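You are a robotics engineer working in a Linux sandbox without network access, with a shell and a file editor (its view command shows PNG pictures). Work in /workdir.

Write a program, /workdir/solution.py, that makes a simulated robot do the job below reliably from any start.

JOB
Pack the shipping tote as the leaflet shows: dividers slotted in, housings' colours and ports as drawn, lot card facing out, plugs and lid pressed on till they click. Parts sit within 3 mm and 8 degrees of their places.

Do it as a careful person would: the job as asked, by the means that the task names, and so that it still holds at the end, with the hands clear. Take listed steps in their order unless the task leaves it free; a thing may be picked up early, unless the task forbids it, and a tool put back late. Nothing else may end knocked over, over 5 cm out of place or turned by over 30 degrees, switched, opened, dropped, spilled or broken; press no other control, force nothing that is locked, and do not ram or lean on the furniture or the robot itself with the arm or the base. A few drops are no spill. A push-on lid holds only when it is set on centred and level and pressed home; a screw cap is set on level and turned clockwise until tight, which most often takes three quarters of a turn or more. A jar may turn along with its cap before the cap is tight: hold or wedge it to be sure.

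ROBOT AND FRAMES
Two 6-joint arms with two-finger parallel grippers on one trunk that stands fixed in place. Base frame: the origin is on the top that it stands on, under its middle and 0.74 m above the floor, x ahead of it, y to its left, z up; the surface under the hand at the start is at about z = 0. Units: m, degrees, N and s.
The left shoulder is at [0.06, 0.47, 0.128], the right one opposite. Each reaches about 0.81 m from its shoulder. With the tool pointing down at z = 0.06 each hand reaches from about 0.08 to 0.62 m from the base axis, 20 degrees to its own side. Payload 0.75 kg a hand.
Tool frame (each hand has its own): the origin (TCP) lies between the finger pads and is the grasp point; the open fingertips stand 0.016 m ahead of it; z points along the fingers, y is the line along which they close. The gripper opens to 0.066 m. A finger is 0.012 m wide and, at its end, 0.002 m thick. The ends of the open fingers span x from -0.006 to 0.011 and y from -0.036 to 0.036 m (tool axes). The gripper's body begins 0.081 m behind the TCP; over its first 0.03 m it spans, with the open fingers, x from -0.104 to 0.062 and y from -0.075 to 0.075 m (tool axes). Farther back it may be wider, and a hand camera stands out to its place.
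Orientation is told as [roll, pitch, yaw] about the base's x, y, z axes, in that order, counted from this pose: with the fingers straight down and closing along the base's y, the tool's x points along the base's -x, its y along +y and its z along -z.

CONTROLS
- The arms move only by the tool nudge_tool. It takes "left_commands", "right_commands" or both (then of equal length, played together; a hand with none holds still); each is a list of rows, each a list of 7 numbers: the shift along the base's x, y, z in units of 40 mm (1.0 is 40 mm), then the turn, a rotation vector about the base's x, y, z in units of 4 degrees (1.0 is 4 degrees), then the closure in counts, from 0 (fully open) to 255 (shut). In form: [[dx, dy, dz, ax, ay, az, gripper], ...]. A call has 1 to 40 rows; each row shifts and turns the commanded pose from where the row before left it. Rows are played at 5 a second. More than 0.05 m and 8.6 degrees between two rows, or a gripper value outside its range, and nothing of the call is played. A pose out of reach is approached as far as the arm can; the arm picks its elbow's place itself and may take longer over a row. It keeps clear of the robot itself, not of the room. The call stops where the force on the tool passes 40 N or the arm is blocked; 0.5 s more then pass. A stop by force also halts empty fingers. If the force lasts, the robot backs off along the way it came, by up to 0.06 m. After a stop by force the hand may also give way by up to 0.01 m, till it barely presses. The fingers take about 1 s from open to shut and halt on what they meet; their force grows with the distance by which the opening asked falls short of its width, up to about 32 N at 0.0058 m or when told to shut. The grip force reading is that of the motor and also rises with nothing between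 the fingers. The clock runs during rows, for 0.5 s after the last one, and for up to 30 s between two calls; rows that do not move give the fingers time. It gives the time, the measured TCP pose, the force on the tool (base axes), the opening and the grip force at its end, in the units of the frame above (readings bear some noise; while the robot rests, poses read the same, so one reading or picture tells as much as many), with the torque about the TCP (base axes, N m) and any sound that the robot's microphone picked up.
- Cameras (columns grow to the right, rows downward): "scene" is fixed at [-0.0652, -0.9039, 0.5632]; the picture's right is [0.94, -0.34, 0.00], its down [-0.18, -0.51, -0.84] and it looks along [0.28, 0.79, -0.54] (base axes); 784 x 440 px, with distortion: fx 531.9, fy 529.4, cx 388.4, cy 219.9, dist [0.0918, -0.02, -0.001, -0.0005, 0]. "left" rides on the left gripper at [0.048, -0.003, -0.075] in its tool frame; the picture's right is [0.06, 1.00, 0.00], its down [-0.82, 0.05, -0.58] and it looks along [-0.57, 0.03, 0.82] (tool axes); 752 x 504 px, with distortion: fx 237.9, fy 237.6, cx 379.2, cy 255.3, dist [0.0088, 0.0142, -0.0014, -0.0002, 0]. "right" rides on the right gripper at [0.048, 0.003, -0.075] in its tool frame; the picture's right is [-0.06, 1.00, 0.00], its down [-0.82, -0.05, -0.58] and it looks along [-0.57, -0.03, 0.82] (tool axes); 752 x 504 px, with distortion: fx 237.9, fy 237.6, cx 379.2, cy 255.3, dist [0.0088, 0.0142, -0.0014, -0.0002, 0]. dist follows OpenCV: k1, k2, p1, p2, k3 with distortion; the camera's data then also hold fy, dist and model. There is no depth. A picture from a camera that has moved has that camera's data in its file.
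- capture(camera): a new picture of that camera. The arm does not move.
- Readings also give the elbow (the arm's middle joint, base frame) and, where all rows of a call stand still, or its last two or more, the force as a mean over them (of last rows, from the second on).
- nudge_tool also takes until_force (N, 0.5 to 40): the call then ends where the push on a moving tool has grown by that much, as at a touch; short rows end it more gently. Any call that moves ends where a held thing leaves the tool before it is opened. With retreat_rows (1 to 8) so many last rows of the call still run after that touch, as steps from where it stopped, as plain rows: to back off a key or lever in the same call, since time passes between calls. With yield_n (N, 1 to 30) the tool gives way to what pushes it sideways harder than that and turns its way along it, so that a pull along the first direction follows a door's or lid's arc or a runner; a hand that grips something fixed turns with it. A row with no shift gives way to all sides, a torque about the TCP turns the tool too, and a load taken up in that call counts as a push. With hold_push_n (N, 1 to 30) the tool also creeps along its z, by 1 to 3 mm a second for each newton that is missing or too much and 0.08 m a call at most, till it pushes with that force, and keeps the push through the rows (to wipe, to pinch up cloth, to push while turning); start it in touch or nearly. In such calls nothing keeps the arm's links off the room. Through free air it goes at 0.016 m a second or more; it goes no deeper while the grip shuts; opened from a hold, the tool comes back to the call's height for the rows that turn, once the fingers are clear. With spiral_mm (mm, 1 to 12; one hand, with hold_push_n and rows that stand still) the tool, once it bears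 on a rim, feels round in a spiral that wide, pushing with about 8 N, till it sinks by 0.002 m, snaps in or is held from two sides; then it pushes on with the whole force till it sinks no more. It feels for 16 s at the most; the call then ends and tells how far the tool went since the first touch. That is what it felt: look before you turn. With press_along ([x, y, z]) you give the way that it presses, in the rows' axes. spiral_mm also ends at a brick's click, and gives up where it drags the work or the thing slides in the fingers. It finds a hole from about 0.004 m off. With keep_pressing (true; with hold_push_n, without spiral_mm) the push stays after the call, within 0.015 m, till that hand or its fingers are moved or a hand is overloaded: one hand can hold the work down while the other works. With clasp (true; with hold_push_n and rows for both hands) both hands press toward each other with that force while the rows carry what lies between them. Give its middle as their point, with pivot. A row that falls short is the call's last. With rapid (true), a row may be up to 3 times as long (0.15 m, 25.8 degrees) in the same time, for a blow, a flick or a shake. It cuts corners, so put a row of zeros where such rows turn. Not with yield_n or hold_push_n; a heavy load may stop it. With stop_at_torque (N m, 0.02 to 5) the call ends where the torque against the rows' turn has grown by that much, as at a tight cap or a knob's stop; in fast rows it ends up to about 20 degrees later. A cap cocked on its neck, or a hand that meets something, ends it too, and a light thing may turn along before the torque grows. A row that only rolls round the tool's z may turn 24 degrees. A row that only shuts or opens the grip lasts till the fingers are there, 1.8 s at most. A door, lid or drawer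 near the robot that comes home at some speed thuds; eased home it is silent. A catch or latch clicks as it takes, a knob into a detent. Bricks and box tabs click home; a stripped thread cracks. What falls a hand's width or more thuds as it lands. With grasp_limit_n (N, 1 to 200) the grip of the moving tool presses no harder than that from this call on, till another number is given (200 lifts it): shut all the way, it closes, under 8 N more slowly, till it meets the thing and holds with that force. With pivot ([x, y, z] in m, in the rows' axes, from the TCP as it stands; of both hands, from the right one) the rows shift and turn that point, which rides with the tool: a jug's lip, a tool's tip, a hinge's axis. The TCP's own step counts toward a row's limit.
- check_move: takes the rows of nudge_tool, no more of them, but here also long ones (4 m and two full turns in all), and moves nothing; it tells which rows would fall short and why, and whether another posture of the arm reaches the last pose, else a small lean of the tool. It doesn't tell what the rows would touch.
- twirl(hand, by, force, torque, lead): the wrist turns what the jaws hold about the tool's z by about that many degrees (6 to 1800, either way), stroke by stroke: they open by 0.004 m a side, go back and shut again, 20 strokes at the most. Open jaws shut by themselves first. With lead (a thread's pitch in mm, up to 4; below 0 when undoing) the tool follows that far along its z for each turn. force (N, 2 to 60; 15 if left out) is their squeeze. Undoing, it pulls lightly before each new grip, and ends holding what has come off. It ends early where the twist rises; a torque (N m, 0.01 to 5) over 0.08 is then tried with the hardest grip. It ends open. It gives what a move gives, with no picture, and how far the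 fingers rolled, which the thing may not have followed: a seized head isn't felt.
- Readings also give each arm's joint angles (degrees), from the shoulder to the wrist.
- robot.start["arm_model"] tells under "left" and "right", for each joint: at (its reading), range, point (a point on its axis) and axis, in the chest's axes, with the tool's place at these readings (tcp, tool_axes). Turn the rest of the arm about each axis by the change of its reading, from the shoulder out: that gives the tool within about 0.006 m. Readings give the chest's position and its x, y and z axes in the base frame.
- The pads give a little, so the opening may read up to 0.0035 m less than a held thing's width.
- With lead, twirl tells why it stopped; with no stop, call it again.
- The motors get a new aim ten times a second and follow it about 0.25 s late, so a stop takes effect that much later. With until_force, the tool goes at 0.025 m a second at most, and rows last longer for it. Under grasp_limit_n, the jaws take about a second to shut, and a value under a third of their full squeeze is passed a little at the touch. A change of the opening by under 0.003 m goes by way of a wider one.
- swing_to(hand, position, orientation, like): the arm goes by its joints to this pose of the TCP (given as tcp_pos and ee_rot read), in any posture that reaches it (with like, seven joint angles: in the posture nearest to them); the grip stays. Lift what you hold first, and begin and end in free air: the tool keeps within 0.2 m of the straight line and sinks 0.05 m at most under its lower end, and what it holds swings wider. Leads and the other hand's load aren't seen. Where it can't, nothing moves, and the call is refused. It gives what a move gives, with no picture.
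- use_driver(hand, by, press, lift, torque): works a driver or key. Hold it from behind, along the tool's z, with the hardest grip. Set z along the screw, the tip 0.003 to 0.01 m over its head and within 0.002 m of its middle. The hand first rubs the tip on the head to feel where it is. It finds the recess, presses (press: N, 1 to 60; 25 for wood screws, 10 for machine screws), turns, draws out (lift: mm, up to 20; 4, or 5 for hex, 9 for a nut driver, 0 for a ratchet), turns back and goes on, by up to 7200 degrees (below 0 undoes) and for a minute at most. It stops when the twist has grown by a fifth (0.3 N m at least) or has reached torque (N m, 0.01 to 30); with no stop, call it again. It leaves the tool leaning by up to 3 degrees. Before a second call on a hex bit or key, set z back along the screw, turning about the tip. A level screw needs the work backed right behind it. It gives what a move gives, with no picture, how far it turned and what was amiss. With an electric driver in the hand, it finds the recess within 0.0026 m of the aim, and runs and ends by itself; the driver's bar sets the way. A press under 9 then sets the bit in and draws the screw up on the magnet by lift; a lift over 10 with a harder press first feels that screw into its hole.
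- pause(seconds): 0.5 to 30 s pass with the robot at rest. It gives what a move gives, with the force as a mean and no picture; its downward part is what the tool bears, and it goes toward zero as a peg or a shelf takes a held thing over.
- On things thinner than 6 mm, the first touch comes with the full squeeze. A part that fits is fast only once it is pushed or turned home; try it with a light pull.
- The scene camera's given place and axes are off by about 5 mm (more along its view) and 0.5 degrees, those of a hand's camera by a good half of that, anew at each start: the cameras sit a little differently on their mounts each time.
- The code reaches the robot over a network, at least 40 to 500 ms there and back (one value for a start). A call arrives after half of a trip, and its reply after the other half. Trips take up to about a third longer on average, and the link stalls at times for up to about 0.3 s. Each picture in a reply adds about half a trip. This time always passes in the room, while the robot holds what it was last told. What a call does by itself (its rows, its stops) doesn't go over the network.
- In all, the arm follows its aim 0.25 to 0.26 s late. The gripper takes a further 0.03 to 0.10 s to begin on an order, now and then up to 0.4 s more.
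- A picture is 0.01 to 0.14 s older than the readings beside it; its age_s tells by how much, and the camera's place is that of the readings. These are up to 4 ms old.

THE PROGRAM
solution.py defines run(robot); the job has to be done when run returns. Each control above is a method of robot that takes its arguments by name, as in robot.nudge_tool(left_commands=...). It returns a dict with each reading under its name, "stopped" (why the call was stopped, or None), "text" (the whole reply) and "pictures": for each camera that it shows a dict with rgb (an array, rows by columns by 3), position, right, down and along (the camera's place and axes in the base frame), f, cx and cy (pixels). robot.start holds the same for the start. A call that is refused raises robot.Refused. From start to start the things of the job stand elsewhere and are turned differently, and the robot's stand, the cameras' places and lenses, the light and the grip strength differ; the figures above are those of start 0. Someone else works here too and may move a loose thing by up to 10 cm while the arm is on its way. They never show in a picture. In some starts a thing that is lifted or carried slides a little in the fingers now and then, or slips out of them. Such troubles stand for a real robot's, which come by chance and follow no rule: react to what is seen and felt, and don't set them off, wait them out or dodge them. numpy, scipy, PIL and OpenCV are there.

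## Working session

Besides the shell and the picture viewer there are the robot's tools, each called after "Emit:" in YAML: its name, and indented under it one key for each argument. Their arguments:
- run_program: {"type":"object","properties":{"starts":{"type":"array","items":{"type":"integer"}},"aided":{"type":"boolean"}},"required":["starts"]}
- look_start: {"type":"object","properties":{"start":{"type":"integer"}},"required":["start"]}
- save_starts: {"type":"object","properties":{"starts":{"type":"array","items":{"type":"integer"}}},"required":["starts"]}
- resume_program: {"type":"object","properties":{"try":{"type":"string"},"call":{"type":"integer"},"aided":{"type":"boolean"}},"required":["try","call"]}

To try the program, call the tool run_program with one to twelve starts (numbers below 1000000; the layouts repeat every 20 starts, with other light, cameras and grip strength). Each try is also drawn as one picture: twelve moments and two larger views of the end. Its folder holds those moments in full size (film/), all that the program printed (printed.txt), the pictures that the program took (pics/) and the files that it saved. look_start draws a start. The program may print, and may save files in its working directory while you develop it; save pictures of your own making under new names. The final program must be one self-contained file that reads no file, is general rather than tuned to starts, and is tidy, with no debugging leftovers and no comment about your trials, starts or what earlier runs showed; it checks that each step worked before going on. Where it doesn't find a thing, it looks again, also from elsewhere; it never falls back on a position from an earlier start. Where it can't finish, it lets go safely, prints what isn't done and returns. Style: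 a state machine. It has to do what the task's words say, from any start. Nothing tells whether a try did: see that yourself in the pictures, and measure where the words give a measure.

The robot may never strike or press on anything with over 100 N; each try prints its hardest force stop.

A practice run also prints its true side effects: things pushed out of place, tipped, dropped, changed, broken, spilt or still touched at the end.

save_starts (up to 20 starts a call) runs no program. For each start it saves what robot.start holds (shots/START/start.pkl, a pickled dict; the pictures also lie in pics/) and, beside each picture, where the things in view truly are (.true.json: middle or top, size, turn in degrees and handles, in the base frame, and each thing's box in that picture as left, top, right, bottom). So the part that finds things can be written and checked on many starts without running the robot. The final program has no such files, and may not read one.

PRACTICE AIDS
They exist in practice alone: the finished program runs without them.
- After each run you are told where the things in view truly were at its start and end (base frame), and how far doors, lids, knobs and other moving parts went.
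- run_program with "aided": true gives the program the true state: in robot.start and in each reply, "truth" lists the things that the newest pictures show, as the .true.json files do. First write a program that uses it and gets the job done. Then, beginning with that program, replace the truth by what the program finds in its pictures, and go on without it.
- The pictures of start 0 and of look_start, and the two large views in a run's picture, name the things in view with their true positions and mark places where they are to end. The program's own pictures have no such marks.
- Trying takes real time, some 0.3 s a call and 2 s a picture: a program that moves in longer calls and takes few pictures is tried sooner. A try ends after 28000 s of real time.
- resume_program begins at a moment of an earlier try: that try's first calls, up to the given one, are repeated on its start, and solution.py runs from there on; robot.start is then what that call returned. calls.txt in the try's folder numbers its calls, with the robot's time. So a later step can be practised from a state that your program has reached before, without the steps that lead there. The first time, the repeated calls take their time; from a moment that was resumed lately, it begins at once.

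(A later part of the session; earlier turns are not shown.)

Emit:
run_program:
  starts: [61,64,67,68]
  aided: true

```text
start 61: the program ran to its end; ended at 862 s after 598 calls; force stops 0; side effects: none; picture: runs/039_start61/film.png
truly, at the start (base frame, m): shipping tote middle [0.285, 0.075, 0.025], turned 120.0 degrees; long divider middle [0.239, 0.353, 0.021], turned -58.0 degrees; short divider middle [0.21, 0.335, 0.021], turned -58.0 degrees; short divider middle [0.181, 0.318, 0.021], turned -58.0 degrees; lot card middle [0.152, 0.3, 0.025], turned -58.0 degrees; valve housing middle [0.147, -0.336, 0.011], turned -109.0 degrees; valve housing middle [0.258, -0.46, 0.011], turned -168.0 degrees; valve housing middle [0.332, -0.288, 0.011], turned -168.0 degrees; valve housing middle [0.54, -0.326, 0.011], turned 138.0 degrees; valve housing middle [0.08, -0.143, 0.011], turned 71.0 degrees; valve housing middle [0.1, -0.055, 0.011], turned 137.0 degrees; port plug middle [0.31, -0.181, 0.011], turned 31.0 degrees; port plug middle [0.243, -0.103, 0.011], turned 13.0 degrees; port plug middle [0.417, -0.152, 0.011], turned 85.0 degrees; port plug middle [0.294, -0.131, 0.011], turned -138.0 degrees; port plug middle [0.142, -0.252, 0.011], turned 169.0 degrees
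truly, at the end (base frame, m): shipping tote middle [0.283, 0.073, 0.025], turned 120.0 degrees; lot card middle [0.344, 0.108, 0.028], turned 120.0 degrees; tote lid middle [0.275, 0.069, 0.057], turned -60.0 degrees; plug holder middle [0.308, -0.38, 0.007], turned -90.0 degrees; divider holder middle [0.198, 0.329, 0.008], turned -58.0 degrees; red hose plug middle [0.305, 0.784, 0.008], turned -90.0 degrees; cloth tray middle [0.268, -0.783, 0.011], turned -90.0 degrees; green pane cloth middle [0.375, -0.782, 0.012], its own corners [[0.308, -0.649, 0.005], [0.289, -0.911, 0.005], [0.459, -0.911, 0.005], [0.45, -0.655, 0.005]], 43% lying open; pink lens cloth middle [0.146, -0.783, 0.01], its own corners [[0.057, -0.642, 0.005], [0.091, -0.921, 0.005], [0.182, -0.924, 0.005], [0.236, -0.645, 0.005]], 53% lying open; red hose middle [0.193, 0.807, 0.004]
The tote is packed.

start 64: the program ran to its end; ended at 1141 s after 718 calls; force stops 1, the hardest at 45 N; side effects: none; picture: runs/039_start64/film.png
truly, at the start (base frame, m): shipping tote middle [0.316, 0.008, 0.025], turned 77.0 degrees; long divider middle [0.31, 0.307, 0.021], turned -104.0 degrees; short divider middle [0.277, 0.316, 0.021], turned -104.0 degrees; short divider middle [0.244, 0.324, 0.021], turned -104.0 degrees; lot card middle [0.211, 0.333, 0.025], turned -104.0 degrees; valve housing middle [0.284, -0.229, 0.011], turned -70.0 degrees; valve housing middle [0.029, -0.319, 0.011], turned 176.0 degrees; valve housing middle [0.346, -0.214, 0.011], turned 104.0 degrees; valve housing middle [0.329, -0.331, 0.011], turned -10.0 degrees; valve housing middle [0.1, -0.163, 0.011], turned -155.0 degrees; valve housing middle [0.54, -0.484, 0.011], turned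 -105.0 degrees; port plug middle [0.179, -0.219, 0.011], turned 175.0 degrees; port plug middle [0.162, -0.07, 0.011], turned -32.0 degrees; port plug middle [0.396, -0.321, 0.011], turned 37.0 degrees; port plug middle [0.465, -0.461, 0.011], turned -122.0 degrees; port plug middle [0.104, -0.027, 0.011], turned 20.0 degrees
truly, at the end (base frame, m): shipping tote middle [0.317, -0.006, 0.025], turned 76.0 degrees; lot card middle [0.386, -0.023, 0.028], turned 76.0 degrees; tote lid middle [0.308, -0.004, 0.057], turned -104.0 degrees; plug holder middle [0.308, -0.43, 0.007], turned -90.0 degrees; cloth tray middle [0.268, -0.833, 0.011], turned -90.0 degrees; green pane cloth middle [0.375, -0.832, 0.012], its own corners [[0.308, -0.699, 0.005], [0.289, -0.961, 0.005], [0.459, -0.961, 0.005], [0.45, -0.705, 0.005]], 43% lying open
The orange housing is not in its place.
The tote is packed.

start 67: the program ran to its end; ended at 975 s after 582 calls; force stops 0; side effects: none; picture: runs/039_start67/film.png
truly, at the start (base frame, m): shipping tote middle [0.21, 0.102, 0.025], turned 104.0 degrees; long divider middle [0.345, 0.37, 0.021], turned -79.0 degrees; short divider middle [0.311, 0.363, 0.021], turned -79.0 degrees; short divider middle [0.278, 0.356, 0.021], turned -79.0 degrees; lot card middle [0.245, 0.35, 0.025], turned -79.0 degrees; valve housing middle [0.107, -0.19, 0.011], turned 70.0 degrees; valve housing middle [0.318, -0.225, 0.011], turned 66.0 degrees; valve housing middle [0.314, -0.087, 0.011], turned 98.0 degrees; valve housing middle [0.206, -0.222, 0.011], turned 81.0 degrees; valve housing middle [0.416, -0.124, 0.011], turned 154.0 degrees; valve housing middle [0.523, -0.281, 0.011], turned 96.0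 degrees; port plug middle [0.195, -0.126, 0.011], turned 32.0 degrees; port plug middle [0.458, -0.383, 0.011], turned 57.0 degrees; port plug middle [0.183, -0.392, 0.011], turned 129.0 degrees; port plug middle [0.339, -0.53, 0.011], turned -23.0 degrees; port plug middle [0.377, -0.3, 0.011], turned 60.0 degrees
truly, at the end (base frame, m): shipping tote middle [0.21, 0.094, 0.025], turned 103.0 degrees; lot card middle [0.279, 0.109, 0.028], turned 103.0 degrees; tote lid middle [0.201, 0.092, 0.057], turned -77.0 degrees; divider holder middle [0.29, 0.359, 0.008], turned -79.0 degrees; plug holder middle [0.358, -0.38, 0.007], turned -90.0 degrees; cloth tray middle [0.318, -0.783, 0.011], turned -90.0 degrees; red hose plug middle [0.355, 0.784, 0.008], turned -90.0 degrees; pink lens cloth middle [0.196, -0.783, 0.01], its own corners [[0.107, -0.642, 0.005], [0.14, -0.921, 0.005], [0.231, -0.924, 0.005], [0.286, -0.645, 0.005]], 53% lying open; green pane cloth middle [0.425, -0.782, 0.012], its own corners [[0.358, -0.649, 0.005], [0.339, -0.911, 0.005], [0.509, -0.911, 0.005], [0.5, -0.655, 0.005]], 43% lying open; red hose middle [0.244, 0.807, 0.004]
The tote is packed.

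start 68: the program ran to its end; ended at 1041 s after 563 calls; force stops 0; side effects: none; picture: runs/039_start68/film.png
truly, at the start (base frame, m): shipping tote middle [0.267, 0.075, 0.025], turned 90.0 degrees; long divider middle [0.247, 0.328, 0.021], turned -65.0 degrees; short divider middle [0.216, 0.313, 0.021], turned -65.0 degrees; short divider middle [0.185, 0.299, 0.021], turned -65.0 degrees; lot card middle [0.154, 0.285, 0.025], turned -65.0 degrees; valve housing middle [0.445, 0.082, 0.011], turned 152.0 degrees; valve housing middle [0.395, -0.085, 0.011], turned 157.0 degrees; valve housing middle [0.258, -0.15, 0.011], turned 53.0 degrees; valve housing middle [0.395, -0.529, 0.011], turned 21.0 degrees; valve housing middle [0.359, -0.252, 0.011], turned -158.0 degrees; valve housing middle [0.462, -0.291, 0.011], turned 174.0 degrees; port plug middle [0.227, -0.415, 0.011], turned -25.0 degrees; port plug middle [0.229, -0.502, 0.011], turned 163.0 degrees; port plug middle [0.222, -0.306, 0.011], turned 67.0 degrees; port plug middle [0.267, -0.306, 0.011], turned 78.0 degrees; port plug middle [0.387, -0.455, 0.011], turned 64.0 degrees
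truly, at the end (base frame, m): shipping tote middle [0.266, 0.073, 0.025], turned 91.0 degrees; lot card middle [0.338, 0.073, 0.028], turned 91.0 degrees; tote lid middle [0.257, 0.073, 0.057], turned -89.0 degrees; plug holder middle [0.358, -0.38, 0.007], turned -90.0 degrees; divider holder middle [0.2, 0.306, 0.008], turned -65.0 degrees; red hose plug middle [0.355, 0.784, 0.008], turned -90.0 degrees; cloth tray middle [0.318, -0.783, 0.011], turned -90.0 degrees; pink lens cloth middle [0.196, -0.783, 0.01], its own corners [[0.107, -0.642, 0.005], [0.14, -0.921, 0.005], [0.231, -0.924, 0.005], [0.286, -0.645, 0.005]], 53% lying open; green pane cloth middle [0.425, -0.782, 0.012], its own corners [[0.358, -0.649, 0.005], [0.339, -0.911, 0.005], [0.509, -0.911, 0.005], [0.5, -0.655, 0.005]], 43% lying open; red hose middle [0.244, 0.807, 0.004]; red hose plug middle [0.355, 0.83, 0.008], turned -90.0 degrees
The tote is packed.
```

```bash
cd /workdir; ./judge 039_start6{1,4,7,8} | cut -c1-300; ./ev 039_start6{1,4,7,8} | cut -c1-1200; grep -n 'PRINT\|TEXT.*stopped' runs/039_start64/log.txt | cut -c1-200
```

```text
start61 long 0.8/0 shor 0.8/0 valv 1.2/0 port 1.2/4 lot 1.0/0 tote(0!) 0.0/0 | tote moves
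start64 long 1.2/0 shor 0.4/0 valv 1.1/0 port(5!) 1.5/1 lot 0.3/0 tote(0!) 0.0/0 | tote moves
start67 long 0.7/0 shor 1.0/0 valv 1.5/0 port(5!) 1.5/4 lot 1.1/0 tote(0!) 0.0/0 | tote moves
start68 long 0.9/0 shor 1.3/0 valv 1.2/0 port 1.2/1 lot 1.4/0 tote(0!) 0.0/0 | tote moves
== 039_start61
 longL shorL shorL purpR purpR purpR oranR oranR | 284 oranR c0.8 l0 RELAY: oranL plugR plugR plugR plugR plugR plugR EX480- EX495- | 506 lotL c5.2 l30: <526 read> h!530 s537 h!542 h!543 s549 h!552 h!554 h!555 S ok ok lid(L [598 The tote is packed.]
== 039_start64
 longL shorL shorL purpR purpR | 218 purpR c3.2 l15 RELAY: purpL oranR oranR oranR plugR plugR plugR plugR | 430 plugL c1.1 l15: m!433 plugR | 458 plugR c12.2 l20 RELAY F: | 475 plugL c0.4 l0 RELAY F: | 490 plugL c7.8 l40 F: s515 p!517 p!519 s523 p!525 p!527 [527 insert: the plug has turned in the fingers] p!532 p!535 p!538 p!541 p!544 p!547 [547 The orange is not in its place.] EX554+ BAD554 <554 carry SET_DOWN l 0.1> | 562 oranL c4.6 l15 F: S ok | 590 plugL c3.8 l30 F: m!593 EX607- | 607 plugL c10.1 l55 RELAY F: plugL | 649 lotL c2.0 l15: <666 read> h!670 S ok ok lid(L [718 The tote is packed.]
== 039_start67
 longL shorL shorL purpR | 181 purpR c1.7 l15: m!183 purpR | 205 purpR c1.6 l0 RELAY: purpL oranR oranR | 304 oranR c1.6 l0 RELAY: oranL plugR plugR plugR plugR plugR | 476 plugR c3.3 l30: [479 pick: the right arm was stopped: it fell short] plugR | 511 lotL c0.4 l0: <525 read> h!529 S ok p!543 ok | 545 lid(L c0.0 l0: h!567 S ok [582 The tote is packed.]
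== 039_start68
 longL shorL shorL purpR | 182 purpL c0.6 l3: m!185 purpR | 215 purpL c1.7 l15: s237 S ok oranR oranR | 304 oranR c1.3 l0 RELAY: oranL plugR plugR plugR plugR plugR plugR | 490 lotL c0.4 l0: <504 read> h!508 s513 h!518 S ok ok | 536 lid(L c0.0 l0: lid(L [563 The tote is packed.]
443:522    TEXT ['stopped in row 6 (left hand): the force on the tool passed its limit at 45 N (the readings are from after the stop); the commanded pose is now the measured one']
456:527 PRINT insert: the plug has turned in the fingers
476:547 PRINT The orange housing is not in its place.
639:718 PRINT The tote is packed.
```

```bash
cd /workdir && ./lg 039_start64 430 434 130; ./lg 039_start64 458 530 130 | grep -v ' tote '; python3 dev/tr.py 039_start64 425 434 plug | cut -c1-330 | tail -4
```

```text
430 tote right 0.95 259 [-0.1 0.2 -0.2 -0. -0. 0. ]
430 packed 1.00 57 [-0.4 0.1 0.6 0.2 0.3 0. ] 
430 packed 0.93 62 [-0.1 0.2 -0.5 0. -0.1 -0. ] 
430 CHECK True 2
430 CHOOSE t=635 plug(105,-27,12 y83) [63. 33.] left cost 1.1 lean 15 
433 remember plug(51,-88,4 y49 FALLEN) 
433 measure left 0.42 18 [ 2.4 0.3 -0.7 -0. 0. -0.1] FAIL
433 CHOOSE t=643 plug(198,-474,12 y51) [63. 33.] right cost 3.4 lean 15 
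458 packed 1.00 54 [ 0. -0.4 0.3 0.6 -0.1 0. ] 
458 packed 1.00 57 [ 0. -0.6 0.3 0.6 0.2 0.2] 
458 CHECK True 2
458 CHOOSE t=684 plug(51,-88,4 y49 FALLEN) [ 63. -33.] right cost 12.2 lean 20 RELAY 
460 measure right 0.93 41 [0.2 0.6 0.9 0.1 2.5 0.1] 
462 measure right 0.93 52 [ 0.2 -1.5 0. -0.3 -0.8 -0.2] 
468 grip 20.0
471 held right 0.88 49 [ 0.2 0.2 -0.2 0. -0.1 -0.1] 
475 remember plug(120,149,6 y142 FALLEN) 
475 CHOOSE t=720 plug(120,149,6 y142 FALLEN) [ 63. -33.] left cost 0.4 lean 0 RELAY 
478 measure left 0.85 56 [-0.2 -0.7 0.3 1.3 -0.1 0.1] 
480 measure left 0.88 86 [ 0.3 0. -0.4 -0.1 0.8 0.1] 
483 grip 12.5
486 held left 0.91 68 [-0.6 1. -0.2 2.2 1.3 0. ] 
490 remember plug(119,152,7 y-73 FALLEN) 
490 CHOOSE t=749 plug(119,152,7 y-73 FALLEN) [ 63. -33.] left cost 7.8 lean 40 
492 measure left 0.83 64 [ 2.4 -0.7 -0.6 0.7 -0.5 -0. ] 
494 measure left 0.96 80 [-0.3 0.2 -0.1 0. -0.2 0. ] 
502 grip 13.7
504 at [ 1.1 1.5 56.1 1. -1. -0.1] F [-1.2 1.9 0.2] w13.7 
505 packed 1.00 29 [-0.3 0.2 0. -0. -0. -0.1] 
505 held left 0.90 44 [ 0. 0.7 0.7 0.1 -0.4 -0.1] 
506 at [-1.4 1.1 14.6 0.1 -0.2 0.1] F [ 0.4 -0.6 1.8] w13.7 
507 packed 1.00 25 [-0.2 -0.1 0.3 0. 0.1 0.1] 
507 held left 0.83 35 [-0.1 0. -0.1 0.2 0.2 -0. ] 
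508 at [-0.8 0.5 11. -0.2 0.1 -0.2] F [-0.4 0.5 0.5] w13.7 
509 at [ 0.1 2. 4.4 0.5 -0.4 -0.1] F [-0.5 1.2 1.4] w13.7 
510 at [-0. 2.1 4. 0.6 -0.4 -0.2] F [-0.4 -0.2 1.3] w13.7 
511 at [-0.2 2.1 3.6 0.7 -0.3 -0.1] F [-0.6 1.2 2.9] w13.9 
512 at [-0.1 1.9 1.5 1. -0.3 -0.1] F [-0.5 0.2 19.3] w13.7 push
513 at [-0.2 1.7 1.7 0.9 -0.3 -0.1] F [-1.1 0. 3. ] w13.7 push
514 at [-0.2 1.7 1.3 0.9 -0.1 -0.2] F [-2. 2.6 28.1] w13.7 push
515 at [-0.2 1.7 1.7 0.9 -0.1 -0.2] F [-1.3 -0.1 1.5] w13.7 push
515 SEAT False {'feel': False}
516 at [ 0.2 0.9 52.6 0.4 -0.3 -0.2] F [-0.3 1.2 -1.7] w13.7 
517 packed 0.09 3 [-0. -0.3 -0. 0. 0. -0.1] FAIL
517 held left 0.88 45 [ 0.5 -0.2 0.2 -0.2 0.6 -0. ] 
518 at [-2. -3.5 24.8 -0.9 1.2 0.4] F [-1.6 5.1 14.2] w13.9 
519 packed 0.15 6 [ 1.7 0.2 -0. -0. 0.1 0.2] FAIL
519 held left 0.85 40 [ 0.5 -0. 0. 0.1 0.6 0. ] 
520 at [ 3.6 -3.1 5.9 0.2 0.6 0. ] F [-1. 5. 28.2] w13.9 push
521 at [ 3.3 -3.2 5.9 0.1 0.7 -0. ] F [0.8 1.1 9.5] w13.9 push
522 TEXT ['stopped in row 6 (left hand): the force on the tool passed its limit at 45 N (the readings are from after the stop); th
522 at [ 3.2 -3.3 5.9 0.1 0.7 -0.1] F [-1.4 1.6 4. ] w13.9 push
523 at [ 3.3 -3.4 5.9 -0. 0.6 -0.1] F [-1. 0.1 0.4] w13.9 push
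523 SEAT False {'feel': False}
524 at [ 0.6 0.8 51.4 0.3 -0.2 0.4] F [-0.1 0. -1.2] w13.9 
525 packed 0.12 3 [ 1. -1.2 -0. 0.1 0. -0.3] FAIL
525 held left 0.61 39 [ 3.7 -0.4 -0.8 0.3 -9.9 0. ] 
526 at [ 1.5 -3.8 18.5 -0.4 0.2 0.5] F [-0.1 3.3 4.9] w13.9 
527 packed 0.20 9 [ 3.8 -1. -0.1 0.1 0.2 -0. ] FAIL
527 held left 0.94 44 [ 8.6 -0.3 7.2 -0.6 -18.7 0.2] 
527 PRINT insert: the plug has turned in the fingers
430 port [255 -75  31] y175 t0 z[20 41] | port [272   1  31] y-40 t2 z[20 42] | port [336 -14  30] y55 t1 z[20 41] | port [319 -88  30] y-91 t0 z[20 41] | port [104 -27  11] y20 t0 z[ 0 21]
433 port [255 -75  31] y175 t0 z[20 41] | port [272   1  31] y-40 t2 z[20 42] | port [336 -14  30] y55 t1 z[20 41] | port [319 -88  30] y-91 t0 z[20 41] | port [ 51 -86   7] y-47 t93 z[-3 18]
```

```bash
cd /workdir && for f in runs/0{24,25,37,38,39}_*/log.txt; do grep -A1 'packed.*FAIL' $f | grep -B1 ' held ' | grep packed | sed "s/^/$(echo $f | cut -d/ -f2) /" | tr -s ' ' | cut -c1-40; done | tr '\n' ';'; echo; cat > /tmp/g.py <<'EOF'
import glob,re
for f in sorted(glob.glob('/workdir/runs/0[23][0-9]_*/log.txt')):
    run=f.split('/')[-2]
    if run[:3]<'023': continue
    cur=None
    for l in open(f):
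        w=l.split()
        if 'CHOOSE' in l:
            if cur and cur['s'] and (cur['lean']>=30 and cur['F'] or 'F' in cur['s']): print(run,cur)
            cur=dict(n=w[0],lean=int(w[w.index('lean')+1]),F='FALLEN' in l,s='',w=None) if ' plug' in l else None
        elif cur and len(w)>2:
            if w[1]=='grip': cur['w']=w[2]
            if w[1]=='SEAT': cur['s']+=w[2][0]
EOF
python3 /tmp/g.py | sed "s/[{}',]//g"
```

```text
039_start64 517 packed 0.09 3 [-0. -0.3 ;039_start64 519 packed 0.15 6 [ 1.7 0.2 ;039_start64 525 packed 0.12 3 [ 1. -1.2 ;039_start64 527 packed 0.20 9 [ 3.8 -1. ;
023_start21 n: 372 lean: 0 F: False s: FT w: 12.0
023_start26 n: 403 lean: 0 F: False s: FFFF w: 12.4
023_start26 n: 472 lean: 0 F: False s: FT w: 12.2
023_start27 n: 413 lean: 30 F: False s: F w: 12.2
032_start33 n: 607 lean: 40 F: True s: T w: 11.5
032_start33 n: 798 lean: 40 F: True s: T w: 13.4
038_start62 n: 510 lean: 0 F: False s: FT w: 12.4
039_start64 n: 490 lean: 40 F: True s: FF w: 13.7
```

```bash
cd /workdir && python3 - <<'EOF'
from ed import *
sub('88','''        """Measures the tote and the held part in the same pictures; tells if the tote is seen."""''',
'''        """Measures a place and the held part in the same pictures; tells if the place is seen."""''',
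'''                self.measure_packed(view, housing, (0.7''','''                tracked &= self.measure_packed(view, housing, (0.7''',
'tote_seen, part_seen = np.any','place_seen, part_seen = np.any','        return tote_seen','        return place_seen',
'''                raise Trouble("the tote is not where it was")
            lift''','''                raise Trouble(f"the {place.shape.name}'s place is not where it was")
            lift''')
EOF
python3 build.py && awk 'length>100' solution.py; python3 dev/lint.py | tail -2; python3 -c "import solution" && grep -n 'open(\|truth\|pickle\|imwrite\|log(' solution.py | grep -v np.log; wc -l solution.py; md5sum solution.py; cp -r src src_040; grep -n '#' solution.py | cut -c1-130
```

```text
undefined ['refusal', 'trouble']
blank runs 0 trailing 0 lines 2864
2864 solution.py
8abaa712ae3d33c99e2b4310252a2789  solution.py
23:# ------------------------------------------------------------------ geometry
112:# ---------------------------------------------------------------- kinematics
155:# -------------------------------------------------------------------- shapes
160:# One point of an edge: where it is, the way the edge runs, the normals and depths of
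161:# the faces that meet there, the colours on its inner side and those that must not be
162:# on its outer side, and whether the inner side is lighter (1) or darker (-1).
507:# -------------------------------------------------------------------- vision
835:# --------------------------------------------------------------- calibration
920:# ---------------------------------------------------------------------- arms
1197:# --------------------------------------------------------------- recognition
1201:# A mark is not there below the first of these contrasts, and surely there above the second.
1468:# --------------------------------------------------------------------- scene
1651:# ------------------------------------------------------------------ planning
1656:# An arm keeps these points of its hand at least so far from the axis of its own foot.
2021:# ----------------------------------------------------------------- surveying
2198:# ------------------------------------------------------------------ handling
2261:            # A plug in a gap shows too little of itself, so the tote tells where it is.
2385:            # A plate that leans would jam in its slot, so its top is first brought over its foot.
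2465:                # The port mirrors the plug's red, which would spoil the plug's outline.
2613:# ------------------------------------------------------------------- packing
2794:                # From above the lid hides the tote, which was last seen as the lid went on.
2803:                    # It may only lean in its holder, so it is first sought there.
```

Emit:
run_program:
  starts: [70,71,72,73,74,75,76,77,78,79]

```text
start 70: the program ran to its end; ended at 805 s after 576 calls; force stops 0; side effects: none; picture: runs/040_start70/film.png
truly, at the start (base frame, m): shipping tote middle [0.257, 0.063, 0.025], turned -69.0 degrees; long divider middle [0.257, 0.341, 0.021], turned -58.0 degrees; short divider middle [0.228, 0.323, 0.021], turned -58.0 degrees; short divider middle [0.199, 0.304, 0.021], turned -58.0 degrees; lot card middle [0.171, 0.286, 0.025], turned -58.0 degrees; valve housing middle [0.222, -0.389, 0.011], turned 20.0 degrees; valve housing middle [0.475, -0.294, 0.011], turned -63.0 degrees; valve housing middle [0.435, -0.044, 0.011], turned 113.0 degrees; valve housing middle [0.403, -0.23, 0.011], turned 77.0 degrees; valve housing middle [0.427, 0.04, 0.011], turned -35.0 degrees; valve housing middle [0.092, -0.19, 0.011], turned -106.0 degrees; port plug middle [0.352, -0.279, 0.011], turned 98.0 degrees; port plug middle [0.496, -0.459, 0.011], turned 24.0 degrees; port plug middle [0.312, -0.212, 0.011], turned 97.0 degrees; port plug middle [0.215, -0.319, 0.011], turned -7.0 degrees; port plug middle [0.259, -0.261, 0.011], turned 119.0 degrees
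truly, at the end (base frame, m): shipping tote middle [0.257, 0.054, 0.025], turned -69.0 degrees; lot card middle [0.19, 0.028, 0.028], turned -69.0 degrees; tote lid middle [0.265, 0.057, 0.057], turned 111.0 degrees; plug holder middle [0.358, -0.38, 0.007], turned -90.0 degrees; divider holder middle [0.213, 0.313, 0.008], turned -58.0 degrees; cloth tray middle [0.318, -0.783, 0.011], turned -90.0 degrees; red hose plug middle [0.355, 0.784, 0.008], turned -90.0 degrees; pink lens cloth middle [0.196, -0.783, 0.01], its own corners [[0.107, -0.642, 0.005], [0.141, -0.921, 0.005], [0.232, -0.924, 0.005], [0.286, -0.645, 0.005]], 53% lying open; green pane cloth middle [0.425, -0.782, 0.012], its own corners [[0.358, -0.649, 0.005], [0.339, -0.911, 0.005], [0.509, -0.911, 0.005], [0.5, -0.655, 0.005]], 43% lying open; red hose middle [0.243, 0.807, 0.004]
The tote is packed.

start 71: the program ran to its end; ended at 1187 s after 723 calls; force stops 0; side effects: none; picture: runs/040_start71/film.png
truly, at the start (base frame, m): shipping tote middle [0.312, 0.065, 0.025], turned -99.0 degrees; long divider middle [0.312, 0.327, 0.021], turned -70.0 degrees; short divider middle [0.28, 0.315, 0.021], turned -70.0 degrees; short divider middle [0.248, 0.303, 0.021], turned -70.0 degrees; lot card middle [0.216, 0.291, 0.025], turned -70.0 degrees; valve housing middle [0.489, -0.023, 0.011], turned 90.0 degrees; valve housing middle [0.282, -0.267, 0.011], turned 26.0 degrees; valve housing middle [0.483, 0.145, 0.011], turned 63.0 degrees; valve housing middle [0.516, -0.378, 0.011], turned -93.0 degrees; valve housing middle [0.3, -0.123, 0.011], turned -99.0 degrees; valve housing middle [0.409, -0.281, 0.011], turned 108.0 degrees; port plug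 middle [0.318, -0.451, 0.011], turned 19.0 degrees; port plug middle [0.042, -0.094, 0.011], turned -81.0 degrees; port plug middle [0.199, -0.341, 0.011], turned -43.0 degrees; port plug middle [0.432, -0.084, 0.011], turned -167.0 degrees; port plug middle [0.211, -0.306, 0.011], turned -9.0 degrees
truly, at the end (base frame, m): shipping tote middle [0.314, 0.067, 0.025], turned -100.0 degrees; lot card middle [0.243, 0.08, 0.028], turned -100.0 degrees; tote lid middle [0.323, 0.065, 0.057], turned 80.0 degrees; plug holder middle [0.358, -0.38, 0.007], turned -90.0 degrees; divider holder middle [0.262, 0.309, 0.008], turned -69.0 degrees; cloth tray middle [0.318, -0.783, 0.011], turned -90.0 degrees; pink lens cloth middle [0.196, -0.783, 0.01], its own corners [[0.107, -0.642, 0.005], [0.141, -0.921, 0.005], [0.232, -0.924, 0.005], [0.286, -0.645, 0.005]], 53% lying open; green pane cloth middle [0.425, -0.782, 0.012], its own corners [[0.358, -0.649, 0.005], [0.339, -0.911, 0.005], [0.509, -0.911, 0.005], [0.5, -0.655, 0.005]], 43% lying open; red hose middle [0.243, 0.807, 0.004]
pick: the plug slipped out of the fingers
insert: the lot card slipped out of the fingers
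insert: the lot card has turned in the fingers
The tote is packed.

start 72: the program ran to its end; ended at 1059 s after 611 calls; force stops 0; side effects: none; picture: runs/040_start72/film.png
truly, at the start (base frame, m): shipping tote middle [0.151, 0.034, 0.025], turned -98.0 degrees; long divider middle [0.333, 0.272, 0.021], turned -120.0 degrees; short divider middle [0.304, 0.289, 0.021], turned -120.0 degrees; short divider middle [0.275, 0.306, 0.021], turned -120.0 degrees; lot card middle [0.245, 0.323, 0.025], turned -120.0 degrees; valve housing middle [0.195, -0.315, 0.011], turned -45.0 degrees; valve housing middle [0.614, -0.333, 0.011], turned 130.0 degrees; valve housing middle [0.467, -0.102, 0.011], turned -10.0 degrees; valve housing middle [0.47, 0.056, 0.011], turned -40.0 degrees; valve housing middle [0.316, -0.115, 0.011], turned -7.0 degrees; valve housing middle [0.302, -0.196, 0.011], turned 148.0 degrees; port plug middle [0.439, -0.183, 0.011], turned -71.0 degrees; port plug middle [0.361, -0.256, 0.011], turned -91.0 degrees; port plug middle [0.505, -0.323, 0.011], turned -131.0 degrees; port plug middle [0.18, -0.14, 0.011], turned 156.0 degrees; port plug middle [0.21, -0.242, 0.011], turned -159.0 degrees
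truly, at the end (base frame, m): shipping tote middle [0.151, 0.039, 0.025], turned -96.0 degrees; lot card middle [0.081, 0.046, 0.028], turned -96.0 degrees; tote lid middle [0.16, 0.038, 0.057], turned 84.0 degrees; plug holder middle [0.358, -0.38, 0.007], turned -90.0 degrees; divider holder middle [0.288, 0.298, 0.008], turned -119.0 degrees; cloth tray middle [0.318, -0.783, 0.011], turned -90.0 degrees; red hose plug middle [0.355, 0.784, 0.008], turned -90.0 degrees; pink lens cloth middle [0.196, -0.783, 0.01], its own corners [[0.107, -0.642, 0.005], [0.14, -0.921, 0.005], [0.231, -0.924, 0.005], [0.286, -0.645, 0.005]], 53% lying open; green pane cloth middle [0.425, -0.782, 0.012], its own corners [[0.358, -0.649, 0.005], [0.339, -0.911, 0.005], [0.509, -0.911, 0.005], [0.5, -0.655, 0.005]], 43% lying open; red hose middle [0.244, 0.807, 0.004]; red hose plug middle [0.355, 0.83, 0.008], turned -90.0 degrees
The tote is packed.

start 73: the program ran to its end; ended at 924 s after 555 calls; force stops 0; side effects: none; picture: runs/040_start73/film.png
truly, at the start (base frame, m): shipping tote middle [0.273, 0.01, 0.025], turned 115.0 degrees; long divider middle [0.361, 0.316, 0.021], turned -74.0 degrees; short divider middle [0.329, 0.307, 0.021], turned -74.0 degrees; short divider middle [0.296, 0.297, 0.021], turned -74.0 degrees; lot card middle [0.263, 0.288, 0.025], turned -74.0 degrees; valve housing middle [0.443, -0.038, 0.011], turned 62.0 degrees; valve housing middle [0.325, -0.574, 0.011], turned -73.0 degrees; valve housing middle [0.298, -0.283, 0.011], turned 107.0 degrees; valve housing middle [0.204, -0.404, 0.011], turned -169.0 degrees; valve housing middle [0.165, -0.178, 0.011], turned -38.0 degrees; valve housing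 middle [0.525, -0.385, 0.011], turned -179.0 degrees; port plug middle [0.453, -0.416, 0.018], turned 35.0 degrees; port plug middle [0.455, -0.167, 0.011], turned 75.0 degrees; port plug middle [0.455, -0.52, 0.011], turned -116.0 degrees; port plug middle [0.427, -0.22, 0.011], turned -1.0 degrees; tote lid middle [0.534, 0.392, 0.014], turned 65.0 degrees
truly, at the end (base frame, m): shipping tote middle [0.27, 0.013, 0.025], turned 114.0 degrees; lot card middle [0.335, 0.042, 0.028], turned 114.0 degrees; tote lid middle [0.262, 0.009, 0.057], turned -66.0 degrees; plug holder middle [0.417, -0.435, 0.007], turned -88.0 degrees; divider holder middle [0.311, 0.302, 0.008], turned -74.0 degrees; red hose plug middle [0.355, 0.734, 0.008], turned -90.0 degrees; red hose middle [0.243, 0.757, 0.004]; red hose plug middle [0.355, 0.78, 0.008], turned -90.0 degrees; cloth tray middle [0.318, -0.833, 0.011], turned -90.0 degrees
The tote is packed.

start 74: the program ran to its end; ended at 818 s after 535 calls; force stops 0; side effects: none; picture: runs/040_start74/film.png
truly, at the start (base frame, m): shipping tote middle [0.196, 0.002, 0.025], turned -168.0 degrees; long divider middle [0.302, 0.264, 0.021], turned -95.0 degrees; short divider middle [0.268, 0.267, 0.021], turned -95.0 degrees; short divider middle [0.234, 0.27, 0.021], turned -95.0 degrees; lot card middle [0.2, 0.273, 0.025], turned -95.0 degrees; valve housing middle [0.263, -0.175, 0.011], turned 109.0 degrees; valve housing middle [0.363, -0.557, 0.011], turned 166.0 degrees; valve housing middle [0.375, -0.136, 0.011], turned -176.0 degrees; valve housing middle [0.023, -0.244, 0.011], turned 55.0 degrees; valve housing middle [0.422, -0.309, 0.011], turned 64.0 degrees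; valve housing middle [0.468, -0.417, 0.011], turned 1.0 degrees; port plug middle [0.434, -0.215, 0.011], turned -41.0 degrees; port plug middle [0.312, -0.284, 0.011], turned 114.0 degrees; port plug middle [0.41, -0.072, 0.011], turned 71.0 degrees; port plug middle [0.363, -0.049, 0.011], turned -147.0 degrees; port plug middle [0.186, -0.438, 0.011], turned -35.0 degrees
truly, at the end (base frame, m): shipping tote middle [0.197, 0.009, 0.025], turned -169.0 degrees; lot card middle [0.183, 0.078, 0.028], turned -168.0 degrees; tote lid middle [0.199, 0.0, 0.057], turned 11.0 degrees; plug holder middle [0.308, -0.43, 0.007], turned -90.0 degrees; divider holder middle [0.248, 0.27, 0.008], turned -95.0 degrees; red hose plug middle [0.305, 0.734, 0.008], turned -90.0 degrees; red hose middle [0.194, 0.757, 0.004]; red hose plug middle [0.305, 0.78, 0.008], turned -90.0 degrees; cloth tray middle [0.268, -0.833, 0.011], turned -90.0 degrees; green pane cloth middle [0.375, -0.832, 0.012], its own corners [[0.308, -0.699, 0.005], [0.289, -0.961, 0.005], [0.459, -0.961, 0.005], [0.45, -0.705, 0.005]], 43% lying open
pick: the right arm was stopped: it fell short
The tote is packed.

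start 75: the program ran to its end; ended at 1243 s after 680 calls; force stops 0; side effects: none; picture: runs/040_start75/film.png
truly, at the start (base frame, m): shipping tote middle [0.288, 0.071, 0.025], turned -107.0 degrees; long divider middle [0.353, 0.367, 0.021], turned -88.0 degrees; short divider middle [0.319, 0.365, 0.021], turned -88.0 degrees; short divider middle [0.285, 0.364, 0.021], turned -88.0 degrees; lot card middle [0.251, 0.363, 0.025], turned -88.0 degrees; valve housing middle [0.461, -0.164, 0.011], turned 99.0 degrees; valve housing middle [0.515, -0.466, 0.011], turned 5.0 degrees; valve housing middle [0.458, 0.168, 0.011], turned 122.0 degrees; valve housing middle [0.61, -0.345, 0.011], turned 23.0 degrees; valve housing middle [0.324, -0.164, 0.011], turned -69.0 degrees; valve housing middle [0.21, -0.361, 0.011], turned -159.0 degrees; port plug middle [0.48, -0.352, 0.011], turned 168.0 degrees; port plug middle [0.202, -0.102, 0.011], turned -3.0 degrees; port plug middle [0.42, -0.264, 0.011], turned -115.0 degrees; port plug middle [0.43, -0.491, 0.011], turned -170.0 degrees; port plug middle [0.228, -0.159, 0.011], turned 71.0 degrees
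truly, at the end (base frame, m): shipping tote middle [0.285, 0.066, 0.025], turned -107.0 degrees; lot card middle [0.217, 0.085, 0.028], turned -107.0 degrees; tote lid middle [0.293, 0.063, 0.057], turned -107.0 degrees; divider holder middle [0.301, 0.365, 0.008], turned -88.0 degrees; plug holder middle [0.358, -0.38, 0.007], turned -90.0 degrees; red hose plug middle [0.355, 0.784, 0.008], turned -90.0 degrees; cloth tray middle [0.318, -0.783, 0.011], turned -90.0 degrees; pink lens cloth middle [0.196, -0.783, 0.01], its own corners [[0.107, -0.642, 0.005], [0.141, -0.921, 0.005], [0.232, -0.924, 0.005], [0.286, -0.645, 0.005]], 53% lying open; green pane cloth middle [0.425, -0.782, 0.012], its own corners [[0.358, -0.649, 0.005], [0.339, -0.911, 0.005], [0.509, -0.911, 0.005], [0.5, -0.655, 0.005]], 43% lying open; red hose middle [0.243, 0.807, 0.004]; red hose plug middle [0.355, 0.83, 0.008], turned -90.0 degrees
insert: the purple housing slipped out of the fingers
insert: the plug slipped out of the fingers
The tote is packed.

start 76: the program ran to its end; ended at 1137 s after 675 calls; force stops 0; side effects: none; picture: runs/040_start76/film.png
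truly, at the start (base frame, m): shipping tote middle [0.216, 0.084, 0.025], turned 78.0 degrees; long divider middle [0.291, 0.43, 0.021], turned -87.0 degrees; short divider middle [0.257, 0.428, 0.021], turned -87.0 degrees; short divider middle [0.223, 0.426, 0.021], turned -87.0 degrees; lot card middle [0.189, 0.425, 0.025], turned -87.0 degrees; valve housing middle [0.128, -0.127, 0.011], turned -177.0 degrees; valve housing middle [0.354, -0.053, 0.011], turned -104.0 degrees; valve housing middle [0.458, 0.058, 0.011], turned 126.0 degrees; valve housing middle [0.433, -0.241, 0.011], turned -32.0 degrees; valve housing middle [0.186, -0.244, 0.011], turned -159.0 degrees; valve housing middle [0.224, -0.133, 0.011], turned 71.0 degrees; port plug middle [0.279, -0.371, 0.011], turned 35.0 degrees; port plug middle [0.488, -0.319, 0.011], turned -29.0 degrees; port plug middle [0.621, -0.221, 0.011], turned -26.0 degrees; port plug middle [0.171, -0.172, 0.011], turned 119.0 degrees; port plug middle [0.2, -0.304, 0.011], turned 143.0 degrees
truly, at the end (base frame, m): shipping tote middle [0.214, 0.084, 0.025], turned 78.0 degrees; lot card middle [0.284, 0.069, 0.028], turned 78.0 degrees; tote lid middle [0.206, 0.086, 0.057], turned 79.0 degrees; divider holder middle [0.237, 0.427, 0.008], turned -86.0 degrees; plug holder middle [0.358, -0.33, 0.007], turned -90.0 degrees; cloth tray middle [0.318, -0.733, 0.011], turned -90.0 degrees; pink lens cloth middle [0.196, -0.733, 0.01], its own corners [[0.107, -0.592, 0.005], [0.141, -0.871, 0.005], [0.232, -0.874, 0.005], [0.286, -0.595, 0.005]], 53% lying open; green pane cloth middle [0.425, -0.732, 0.012], its own corners [[0.358, -0.599, 0.005], [0.339, -0.861, 0.005], [0.509, -0.861, 0.005],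 [0.5, -0.605, 0.005]], 43% lying open; red hose plug middle [0.355, 0.834, 0.008], turned -90.0 degrees
insert: the plug slipped out of the fingers
The lot card is not in its place.
The tote is packed.

start 77: the program ran to its end; ended at 989 s after 559 calls; force stops 0; side effects: none; picture: runs/040_start77/film.png
truly, at the start (base frame, m): shipping tote middle [0.276, 0.068, 0.025], turned -81.0 degrees; long divider middle [0.335, 0.333, 0.021], turned -85.0 degrees; short divider middle [0.301, 0.33, 0.021], turned -85.0 degrees; short divider middle [0.267, 0.327, 0.021], turned -85.0 degrees; lot card middle [0.233, 0.324, 0.025], turned -85.0 degrees; valve housing middle [0.359, -0.107, 0.011], turned 101.0 degrees; valve housing middle [0.404, -0.452, 0.011], turned 173.0 degrees; valve housing middle [0.476, -0.056, 0.011], turned 49.0 degrees; valve housing middle [0.476, -0.197, 0.011], turned -59.0 degrees; valve housing middle [0.075, -0.101, 0.011], turned 125.0 degrees; valve housing middle [0.35, -0.246, 0.011], turned 93.0 degrees; port plug middle [0.153, -0.215, 0.011], turned -13.0 degrees; port plug middle [0.195, -0.336, 0.011], turned -67.0 degrees; port plug middle [0.463, -0.383, 0.011], turned -8.0 degrees; port plug middle [0.164, -0.137, 0.011], turned 46.0 degrees; port plug middle [0.229, -0.25, 0.011], turned -139.0 degrees
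truly, at the end (base frame, m): shipping tote middle [0.276, 0.071, 0.025], turned -81.0 degrees; lot card middle [0.206, 0.059, 0.028], turned -81.0 degrees; tote lid middle [0.284, 0.072, 0.057], turned -81.0 degrees; plug holder middle [0.358, -0.38, 0.007], turned -90.0 degrees; divider holder middle [0.283, 0.328, 0.008], turned -85.0 degrees; cloth tray middle [0.318, -0.783, 0.011], turned -90.0 degrees; pink lens cloth middle [0.196, -0.783, 0.01], its own corners [[0.107, -0.642, 0.005], [0.141, -0.921, 0.005], [0.232, -0.924, 0.005], [0.286, -0.645, 0.005]], 53% lying open; red hose plug middle [0.355, 0.784, 0.008], turned -90.0 degrees; green pane cloth middle [0.425, -0.782, 0.012], its own corners [[0.358, -0.649, 0.005], [0.339, -0.911, 0.005], [0.509, -0.911, 0.005], [0.5, -0.655, 0.005]], 43% lying open; red hose middle [0.243, 0.807, 0.004]
The tote is packed.

start 78: the program ran to its end; ended at 1129 s after 648 calls; force stops 0; side effects: none; picture: runs/040_start78/film.png
truly, at the start (base frame, m): shipping tote middle [0.234, 0.044, 0.025], turned 45.0 degrees; long divider middle [0.244, 0.305, 0.021], turned -55.0 degrees; short divider middle [0.216, 0.286, 0.021], turned -55.0 degrees; short divider middle [0.188, 0.266, 0.021], turned -55.0 degrees; lot card middle [0.161, 0.246, 0.025], turned -55.0 degrees; valve housing middle [0.201, -0.274, 0.011], turned -81.0 degrees; valve housing middle [0.303, -0.188, 0.011], turned 121.0 degrees; valve housing middle [0.187, -0.156, 0.011], turned -24.0 degrees; valve housing middle [0.351, -0.496, 0.011], turned -149.0 degrees; valve housing middle [0.193, -0.451, 0.011], turned 102.0 degrees; valve housing middle [0.5, -0.371, 0.011], turned -93.0 degrees; port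 plug middle [0.314, -0.313, 0.011], turned -68.0 degrees; port plug middle [0.312, -0.274, 0.011], turned 4.0 degrees; port plug middle [0.56, -0.331, 0.011], turned 11.0 degrees; port plug middle [0.412, -0.204, 0.011], turned -8.0 degrees; port plug middle [0.409, -0.128, 0.011], turned -178.0 degrees
truly, at the end (base frame, m): shipping tote middle [0.235, 0.033, 0.025], turned 44.0 degrees; lot card middle [0.285, -0.017, 0.028], turned 44.0 degrees; tote lid middle [0.229, 0.039, 0.057], turned 45.0 degrees; plug holder middle [0.358, -0.38, 0.007], turned -90.0 degrees; divider holder middle [0.201, 0.275, 0.008], turned -55.0 degrees; cloth tray middle [0.318, -0.783, 0.011], turned -90.0 degrees; pink lens cloth middle [0.196, -0.783, 0.01], its own corners [[0.107, -0.642, 0.005], [0.141, -0.921, 0.005], [0.232, -0.924, 0.005], [0.286, -0.645, 0.005]], 53% lying open; green pane cloth middle [0.425, -0.782, 0.012], its own corners [[0.358, -0.649, 0.005], [0.339, -0.911, 0.005], [0.509, -0.911, 0.005], [0.5, -0.655, 0.005]], 43% lying open; red hose middle [0.243, 0.807, 0.004]
pick: the purple housing slipped out of the fingers
insert: the lot card does not go in
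The tote is packed.

start 79: the program ran to its end; ended at 915 s after 631 calls; force stops 0; side effects: none; picture: runs/040_start79/film.png
truly, at the start (base frame, m): shipping tote middle [0.329, 0.05, 0.025], turned -90.0 degrees; long divider middle [0.305, 0.339, 0.021], turned -110.0 degrees; short divider middle [0.273, 0.35, 0.021], turned -110.0 degrees; short divider middle [0.241, 0.362, 0.021], turned -110.0 degrees; lot card middle [0.209, 0.374, 0.025], turned -110.0 degrees; valve housing middle [0.505, -0.283, 0.011], turned 6.0 degrees; valve housing middle [0.162, -0.003, 0.011], turned -130.0 degrees; valve housing middle [0.277, -0.298, 0.011], turned -135.0 degrees; valve housing middle [0.495, -0.155, 0.011], turned -97.0 degrees; valve housing middle [0.45, 0.053, 0.011], turned -115.0 degrees; valve housing middle [0.425, -0.175, 0.011], turned -138.0 degrees; port plug middle [0.199, -0.231, 0.011], turned 143.0 degrees; port plug middle [0.269, -0.445, 0.011], turned -33.0 degrees; port plug middle [0.083, 0.001, 0.011], turned 153.0 degrees; port plug middle [0.369, -0.104, 0.011], turned -15.0 degrees; port plug middle [0.55, -0.414, 0.011], turned -149.0 degrees
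truly, at the end (base frame, m): shipping tote middle [0.325, 0.039, 0.025], turned -89.0 degrees; lot card middle [0.253, 0.038, 0.028], turned -89.0 degrees; tote lid middle [0.334, 0.039, 0.057], turned 91.0 degrees; plug holder middle [0.358, -0.38, 0.007], turned -90.0 degrees; divider holder middle [0.257, 0.356, 0.008], turned -110.0 degrees; cloth tray middle [0.318, -0.783, 0.011], turned -90.0 degrees; red hose plug middle [0.355, 0.784, 0.008], turned -90.0 degrees; pink lens cloth middle [0.196, -0.783, 0.01], its own corners [[0.107, -0.642, 0.005], [0.14, -0.921, 0.005], [0.231, -0.924, 0.005], [0.286, -0.645, 0.005]], 53% lying open; green pane cloth middle [0.425, -0.782, 0.012], its own corners [[0.358, -0.649, 0.005], [0.339, -0.911, 0.005], [0.509, -0.911, 0.005], [0.5, -0.655, 0.005]], 43% lying open; red hose middle [0.244, 0.807, 0.004]; red hose plug middle [0.355, 0.83, 0.008], turned -90.0 degrees
insert: the long divider slipped out of the fingers
The tote is packed.
```

```bash
cd /workdir; python3 build.py - ; ls runs/040_start70 runs/040_start70/film | head -30 | tr '\n' ' '; ls runs/040_start70/pics | tail -4; cat runs/040_start70/pics/$(ls runs/040_start70/pics | grep json | tail -1) | tr -d ' \n' | cut -c1-600; echo; tail -3 runs/040_start70/calls.txt | cut -c1-200; python3 - <<'EOF'
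import json,glob
for s in range(20):
    T={}
    for f in glob.glob('/workdir/shots/%d/**/*.true.json'%s,recursive=True):
        j=json.load(open(f));j=j if isinstance(j,list) else j.get('things',j)
        for t in j:
            if 'holder' in t['name']: T[t['name']]=(t['centre'][:2],t['yaw'])
    print(s,T)
EOF
md5sum solution.py
```

```text
runs/040_start70: calls.txt film film.png pics printed.txt solution.py  runs/040_start70/film: 00_0s.png 01_38s.png 02_65s.png 03_102s.png 04_148s.png 05_186s.png 06_264s.png 07_329s.png 08_457s.png 09_632s.png 10_702s.png 11_805s.png 615_left.json
615_left.png
626_left.json
626_left.png
{"position":[0.2444,0.0911,0.2028],"right":[0.919,0.3935,-0.0246],"down":[0.3373,-0.7524,0.5658],"along":[0.2042,-0.5283,-0.8242],"f":237.9,"cx":379.2,"cy":255.3,"fy":237.6,"dist":[0.0088,0.0142,-0.0014,-0.0002,0],"model":"radial","age_s":0.024}

574 798.7 s capture
575 802.2 s nudge_tool
576 805.4 s nudge_tool
0 {}
1 {}
2 {}
3 {}
4 {}
5 {}
6 {}
7 {}
8 {}
9 {}
10 {}
11 {}
12 {}
13 {}
14 {}
15 {}
16 {}
17 {}
18 {}
19 {}
8abaa712ae3d33c99e2b4310252a2789  solution.py
```

```bash
cd /workdir && cat > dev/final.py <<'EOF'
# final RUN... : measures the tote's contents in the last pictures without the lid, and draws them from above
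import sys,json;sys.path.insert(0,'/workdir/dev')
from rp import *
import core as C
from core import *
ims=[];lab=[]
def load_view(f,B):
    p=json.load(open(f[:-3]+'json'));p['rgb']=cv2.imread(f)[:,:,::-1];v=View(p,camera_pose(p),B[f.split('_')[-1]]);v.rgb=p['rgb'];return v
for run in sys.argv[1:]:
    F=[f for f in picfiles(run) if '/000_' not in f];B={c+'.png':WhiteBalance() for c in('left','right')}
    for c in B: load_view([f for f in F if f.endswith(c)][0],B)
    P=list(chain(*STEPS[:5]));best=None;R={p:[] for p in P};nv=0
    for f in F[::-1][:60]:
        v=load_view(f,B);tool=v.pose@inverse(frame(np.c_[[0,1,0],[-.82,0,-.575],[-.575,0,.82]],(.048,0,-.075)))
        if (v.classes&PURPLE>0).sum()<400 or (v.classes&ORANGE>0).sum()<400: continue
        o,pp=(np.median(v.locate(np.vstack(list(v.blobs(c,60,3)) or [np.zeros((1,2))]),.026),0) for c in(ORANGE,PURPLE))
        allp=np.vstack([np.vstack(list(v.blobs(c,60,3)) or [np.zeros((1,2))]) for c in(ORANGE,PURPLE)])
        g,_,_=v.footprint(allp,.026);g=g if g[:3,1]@(pp-o)>0 else g@turn_z(np.pi)
        d=spread(12,4);fit=v.fit(TOTE.edges,g,d,[(None,s) for s in TOTE.solids],v.search(TOTE.body,NEUTRAL|PURPLE|ORANGE|RED|WOOD,g,d))
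        if not fit.good(.75,120): continue
        T=fit.pose;hs=holder_side(v,T)
        if hs is not None: T=hs
        seen=[min(v.share(apply(T@p.pose,patch((-3,3),(-3,3),(21,21))),RED),1) for p in PLUG_PLACES]
        if sum(s>.5 for s in seen)<6: continue
        nv+=1
        for p in P:
            sc=Thing(TOTE,T).solids+[s for q in P if q is not p for s in Thing(q.shape,T@q.pose).solids]
            r=best_match(v,Thing(p.shape,T@p.pose),spread(1.5,2.5),sc)
            if r.good(.7):
                q=inverse(T@p.pose)@r.pose;top=p.shape.body.high*UP;R[p].append(np.r_[(apply(q,top)-top)*(not p.skew,1,1)*1e3,0 if p.carrier else heading(q)/DEG])
        k=(hs is not None,unit(apply(inverse(T),v.eye))[2]*fit.share)
        if best is None or k>best[0]: best=k,v,T,f
        if nv>=4: break
    if not best: print(run,'NO VIEW');continue
    _,v,T,f=best;x,y=np.meshgrid(np.linspace(-.125,.125,375),np.linspace(.075,-.095,255))
    ims.append(cv2.remap(gam(np.ascontiguousarray(v.rgb[:,:,::-1])),v.project(apply(T,np.stack([x,y,0*x+.032],-1))).astype(np.float32),None,cv2.INTER_CUBIC));lab.append(run[9:])
    M={p:np.median(r,0) for p,r in R.items() if r}
    print(run,'views',nv,*['%s %d/%d %.1fmm %.0fdeg |'%(s[0].shape.name[:6],sum(p in M for p in s),len(s),max([length(M[p][:3]) for p in s if p in M] or [0]),max([abs(M[p][3]) for p in s if p in M] or [0])) for s in STEPS[:5]],flush=True)
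mont(ims,4,'/workdir/v/m.png',1,lab)
EOF
rm -f v/m.png; time python3 dev/final.py 040_start7{0..9}; python3 - <<'EOF'
import sys;sys.path.insert(0,'/workdir/dev')
from rp import *
for s in range(50,70):
    L=recs('0%d_start%d'%(37+(s>=60),s));T={}
    for l in L[:150][::-1]:
        for t in l[2].get('truth',[]):
            if 'holder' in t['name']: T[t['name']]=(t['centre'][:2],t['yaw'])
    print(s%20,sorted(T.items()))
EOF
```

```text
040_start70 NO VIEW
040_start71 views 1 long d 1/1 0.5mm 1deg | short  2/2 0.3mm 1deg | purple 3/3 0.9mm 1deg | orange 3/3 0.9mm 0deg | plug 6/6 2.8mm 0deg |
040_start72 NO VIEW
040_start73 NO VIEW
040_start74 NO VIEW
040_start75 NO VIEW
040_start76 views 1 long d 1/1 0.9mm 0deg | short  1/2 0.6mm 1deg | purple 3/3 1.1mm 0deg | orange 3/3 1.4mm 0deg | plug 6/6 1.7mm 0deg |
040_start77 NO VIEW
040_start78 views 2 long d 1/1 0.5mm 0deg | short  2/2 0.9mm 2deg | purple 3/3 1.1mm 0deg | orange 3/3 0.4mm 0deg | plug 6/6 1.1mm 0deg |
040_start79 views 1 long d 1/1 0.5mm 0deg | short  2/2 1.0mm 0deg | purple 3/3 2.7mm 1deg | orange 2/3 1.8mm 0deg | plug 5/6 1.7mm 0deg |
10 []
11 []
12 []
13 []
14 []
15 [('divider holder', ([0.3, 0.365], -88.0)), ('plug holder', ([0.358, -0.38], -90.0))]
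16 []
17 []
18 []
19 []
0 []
1 []
2 []
3 []
4 []
5 []
6 []
7 []
8 []
9 []
real	1m20.289s
user	1m17.698s
sys	0m1.827s
```

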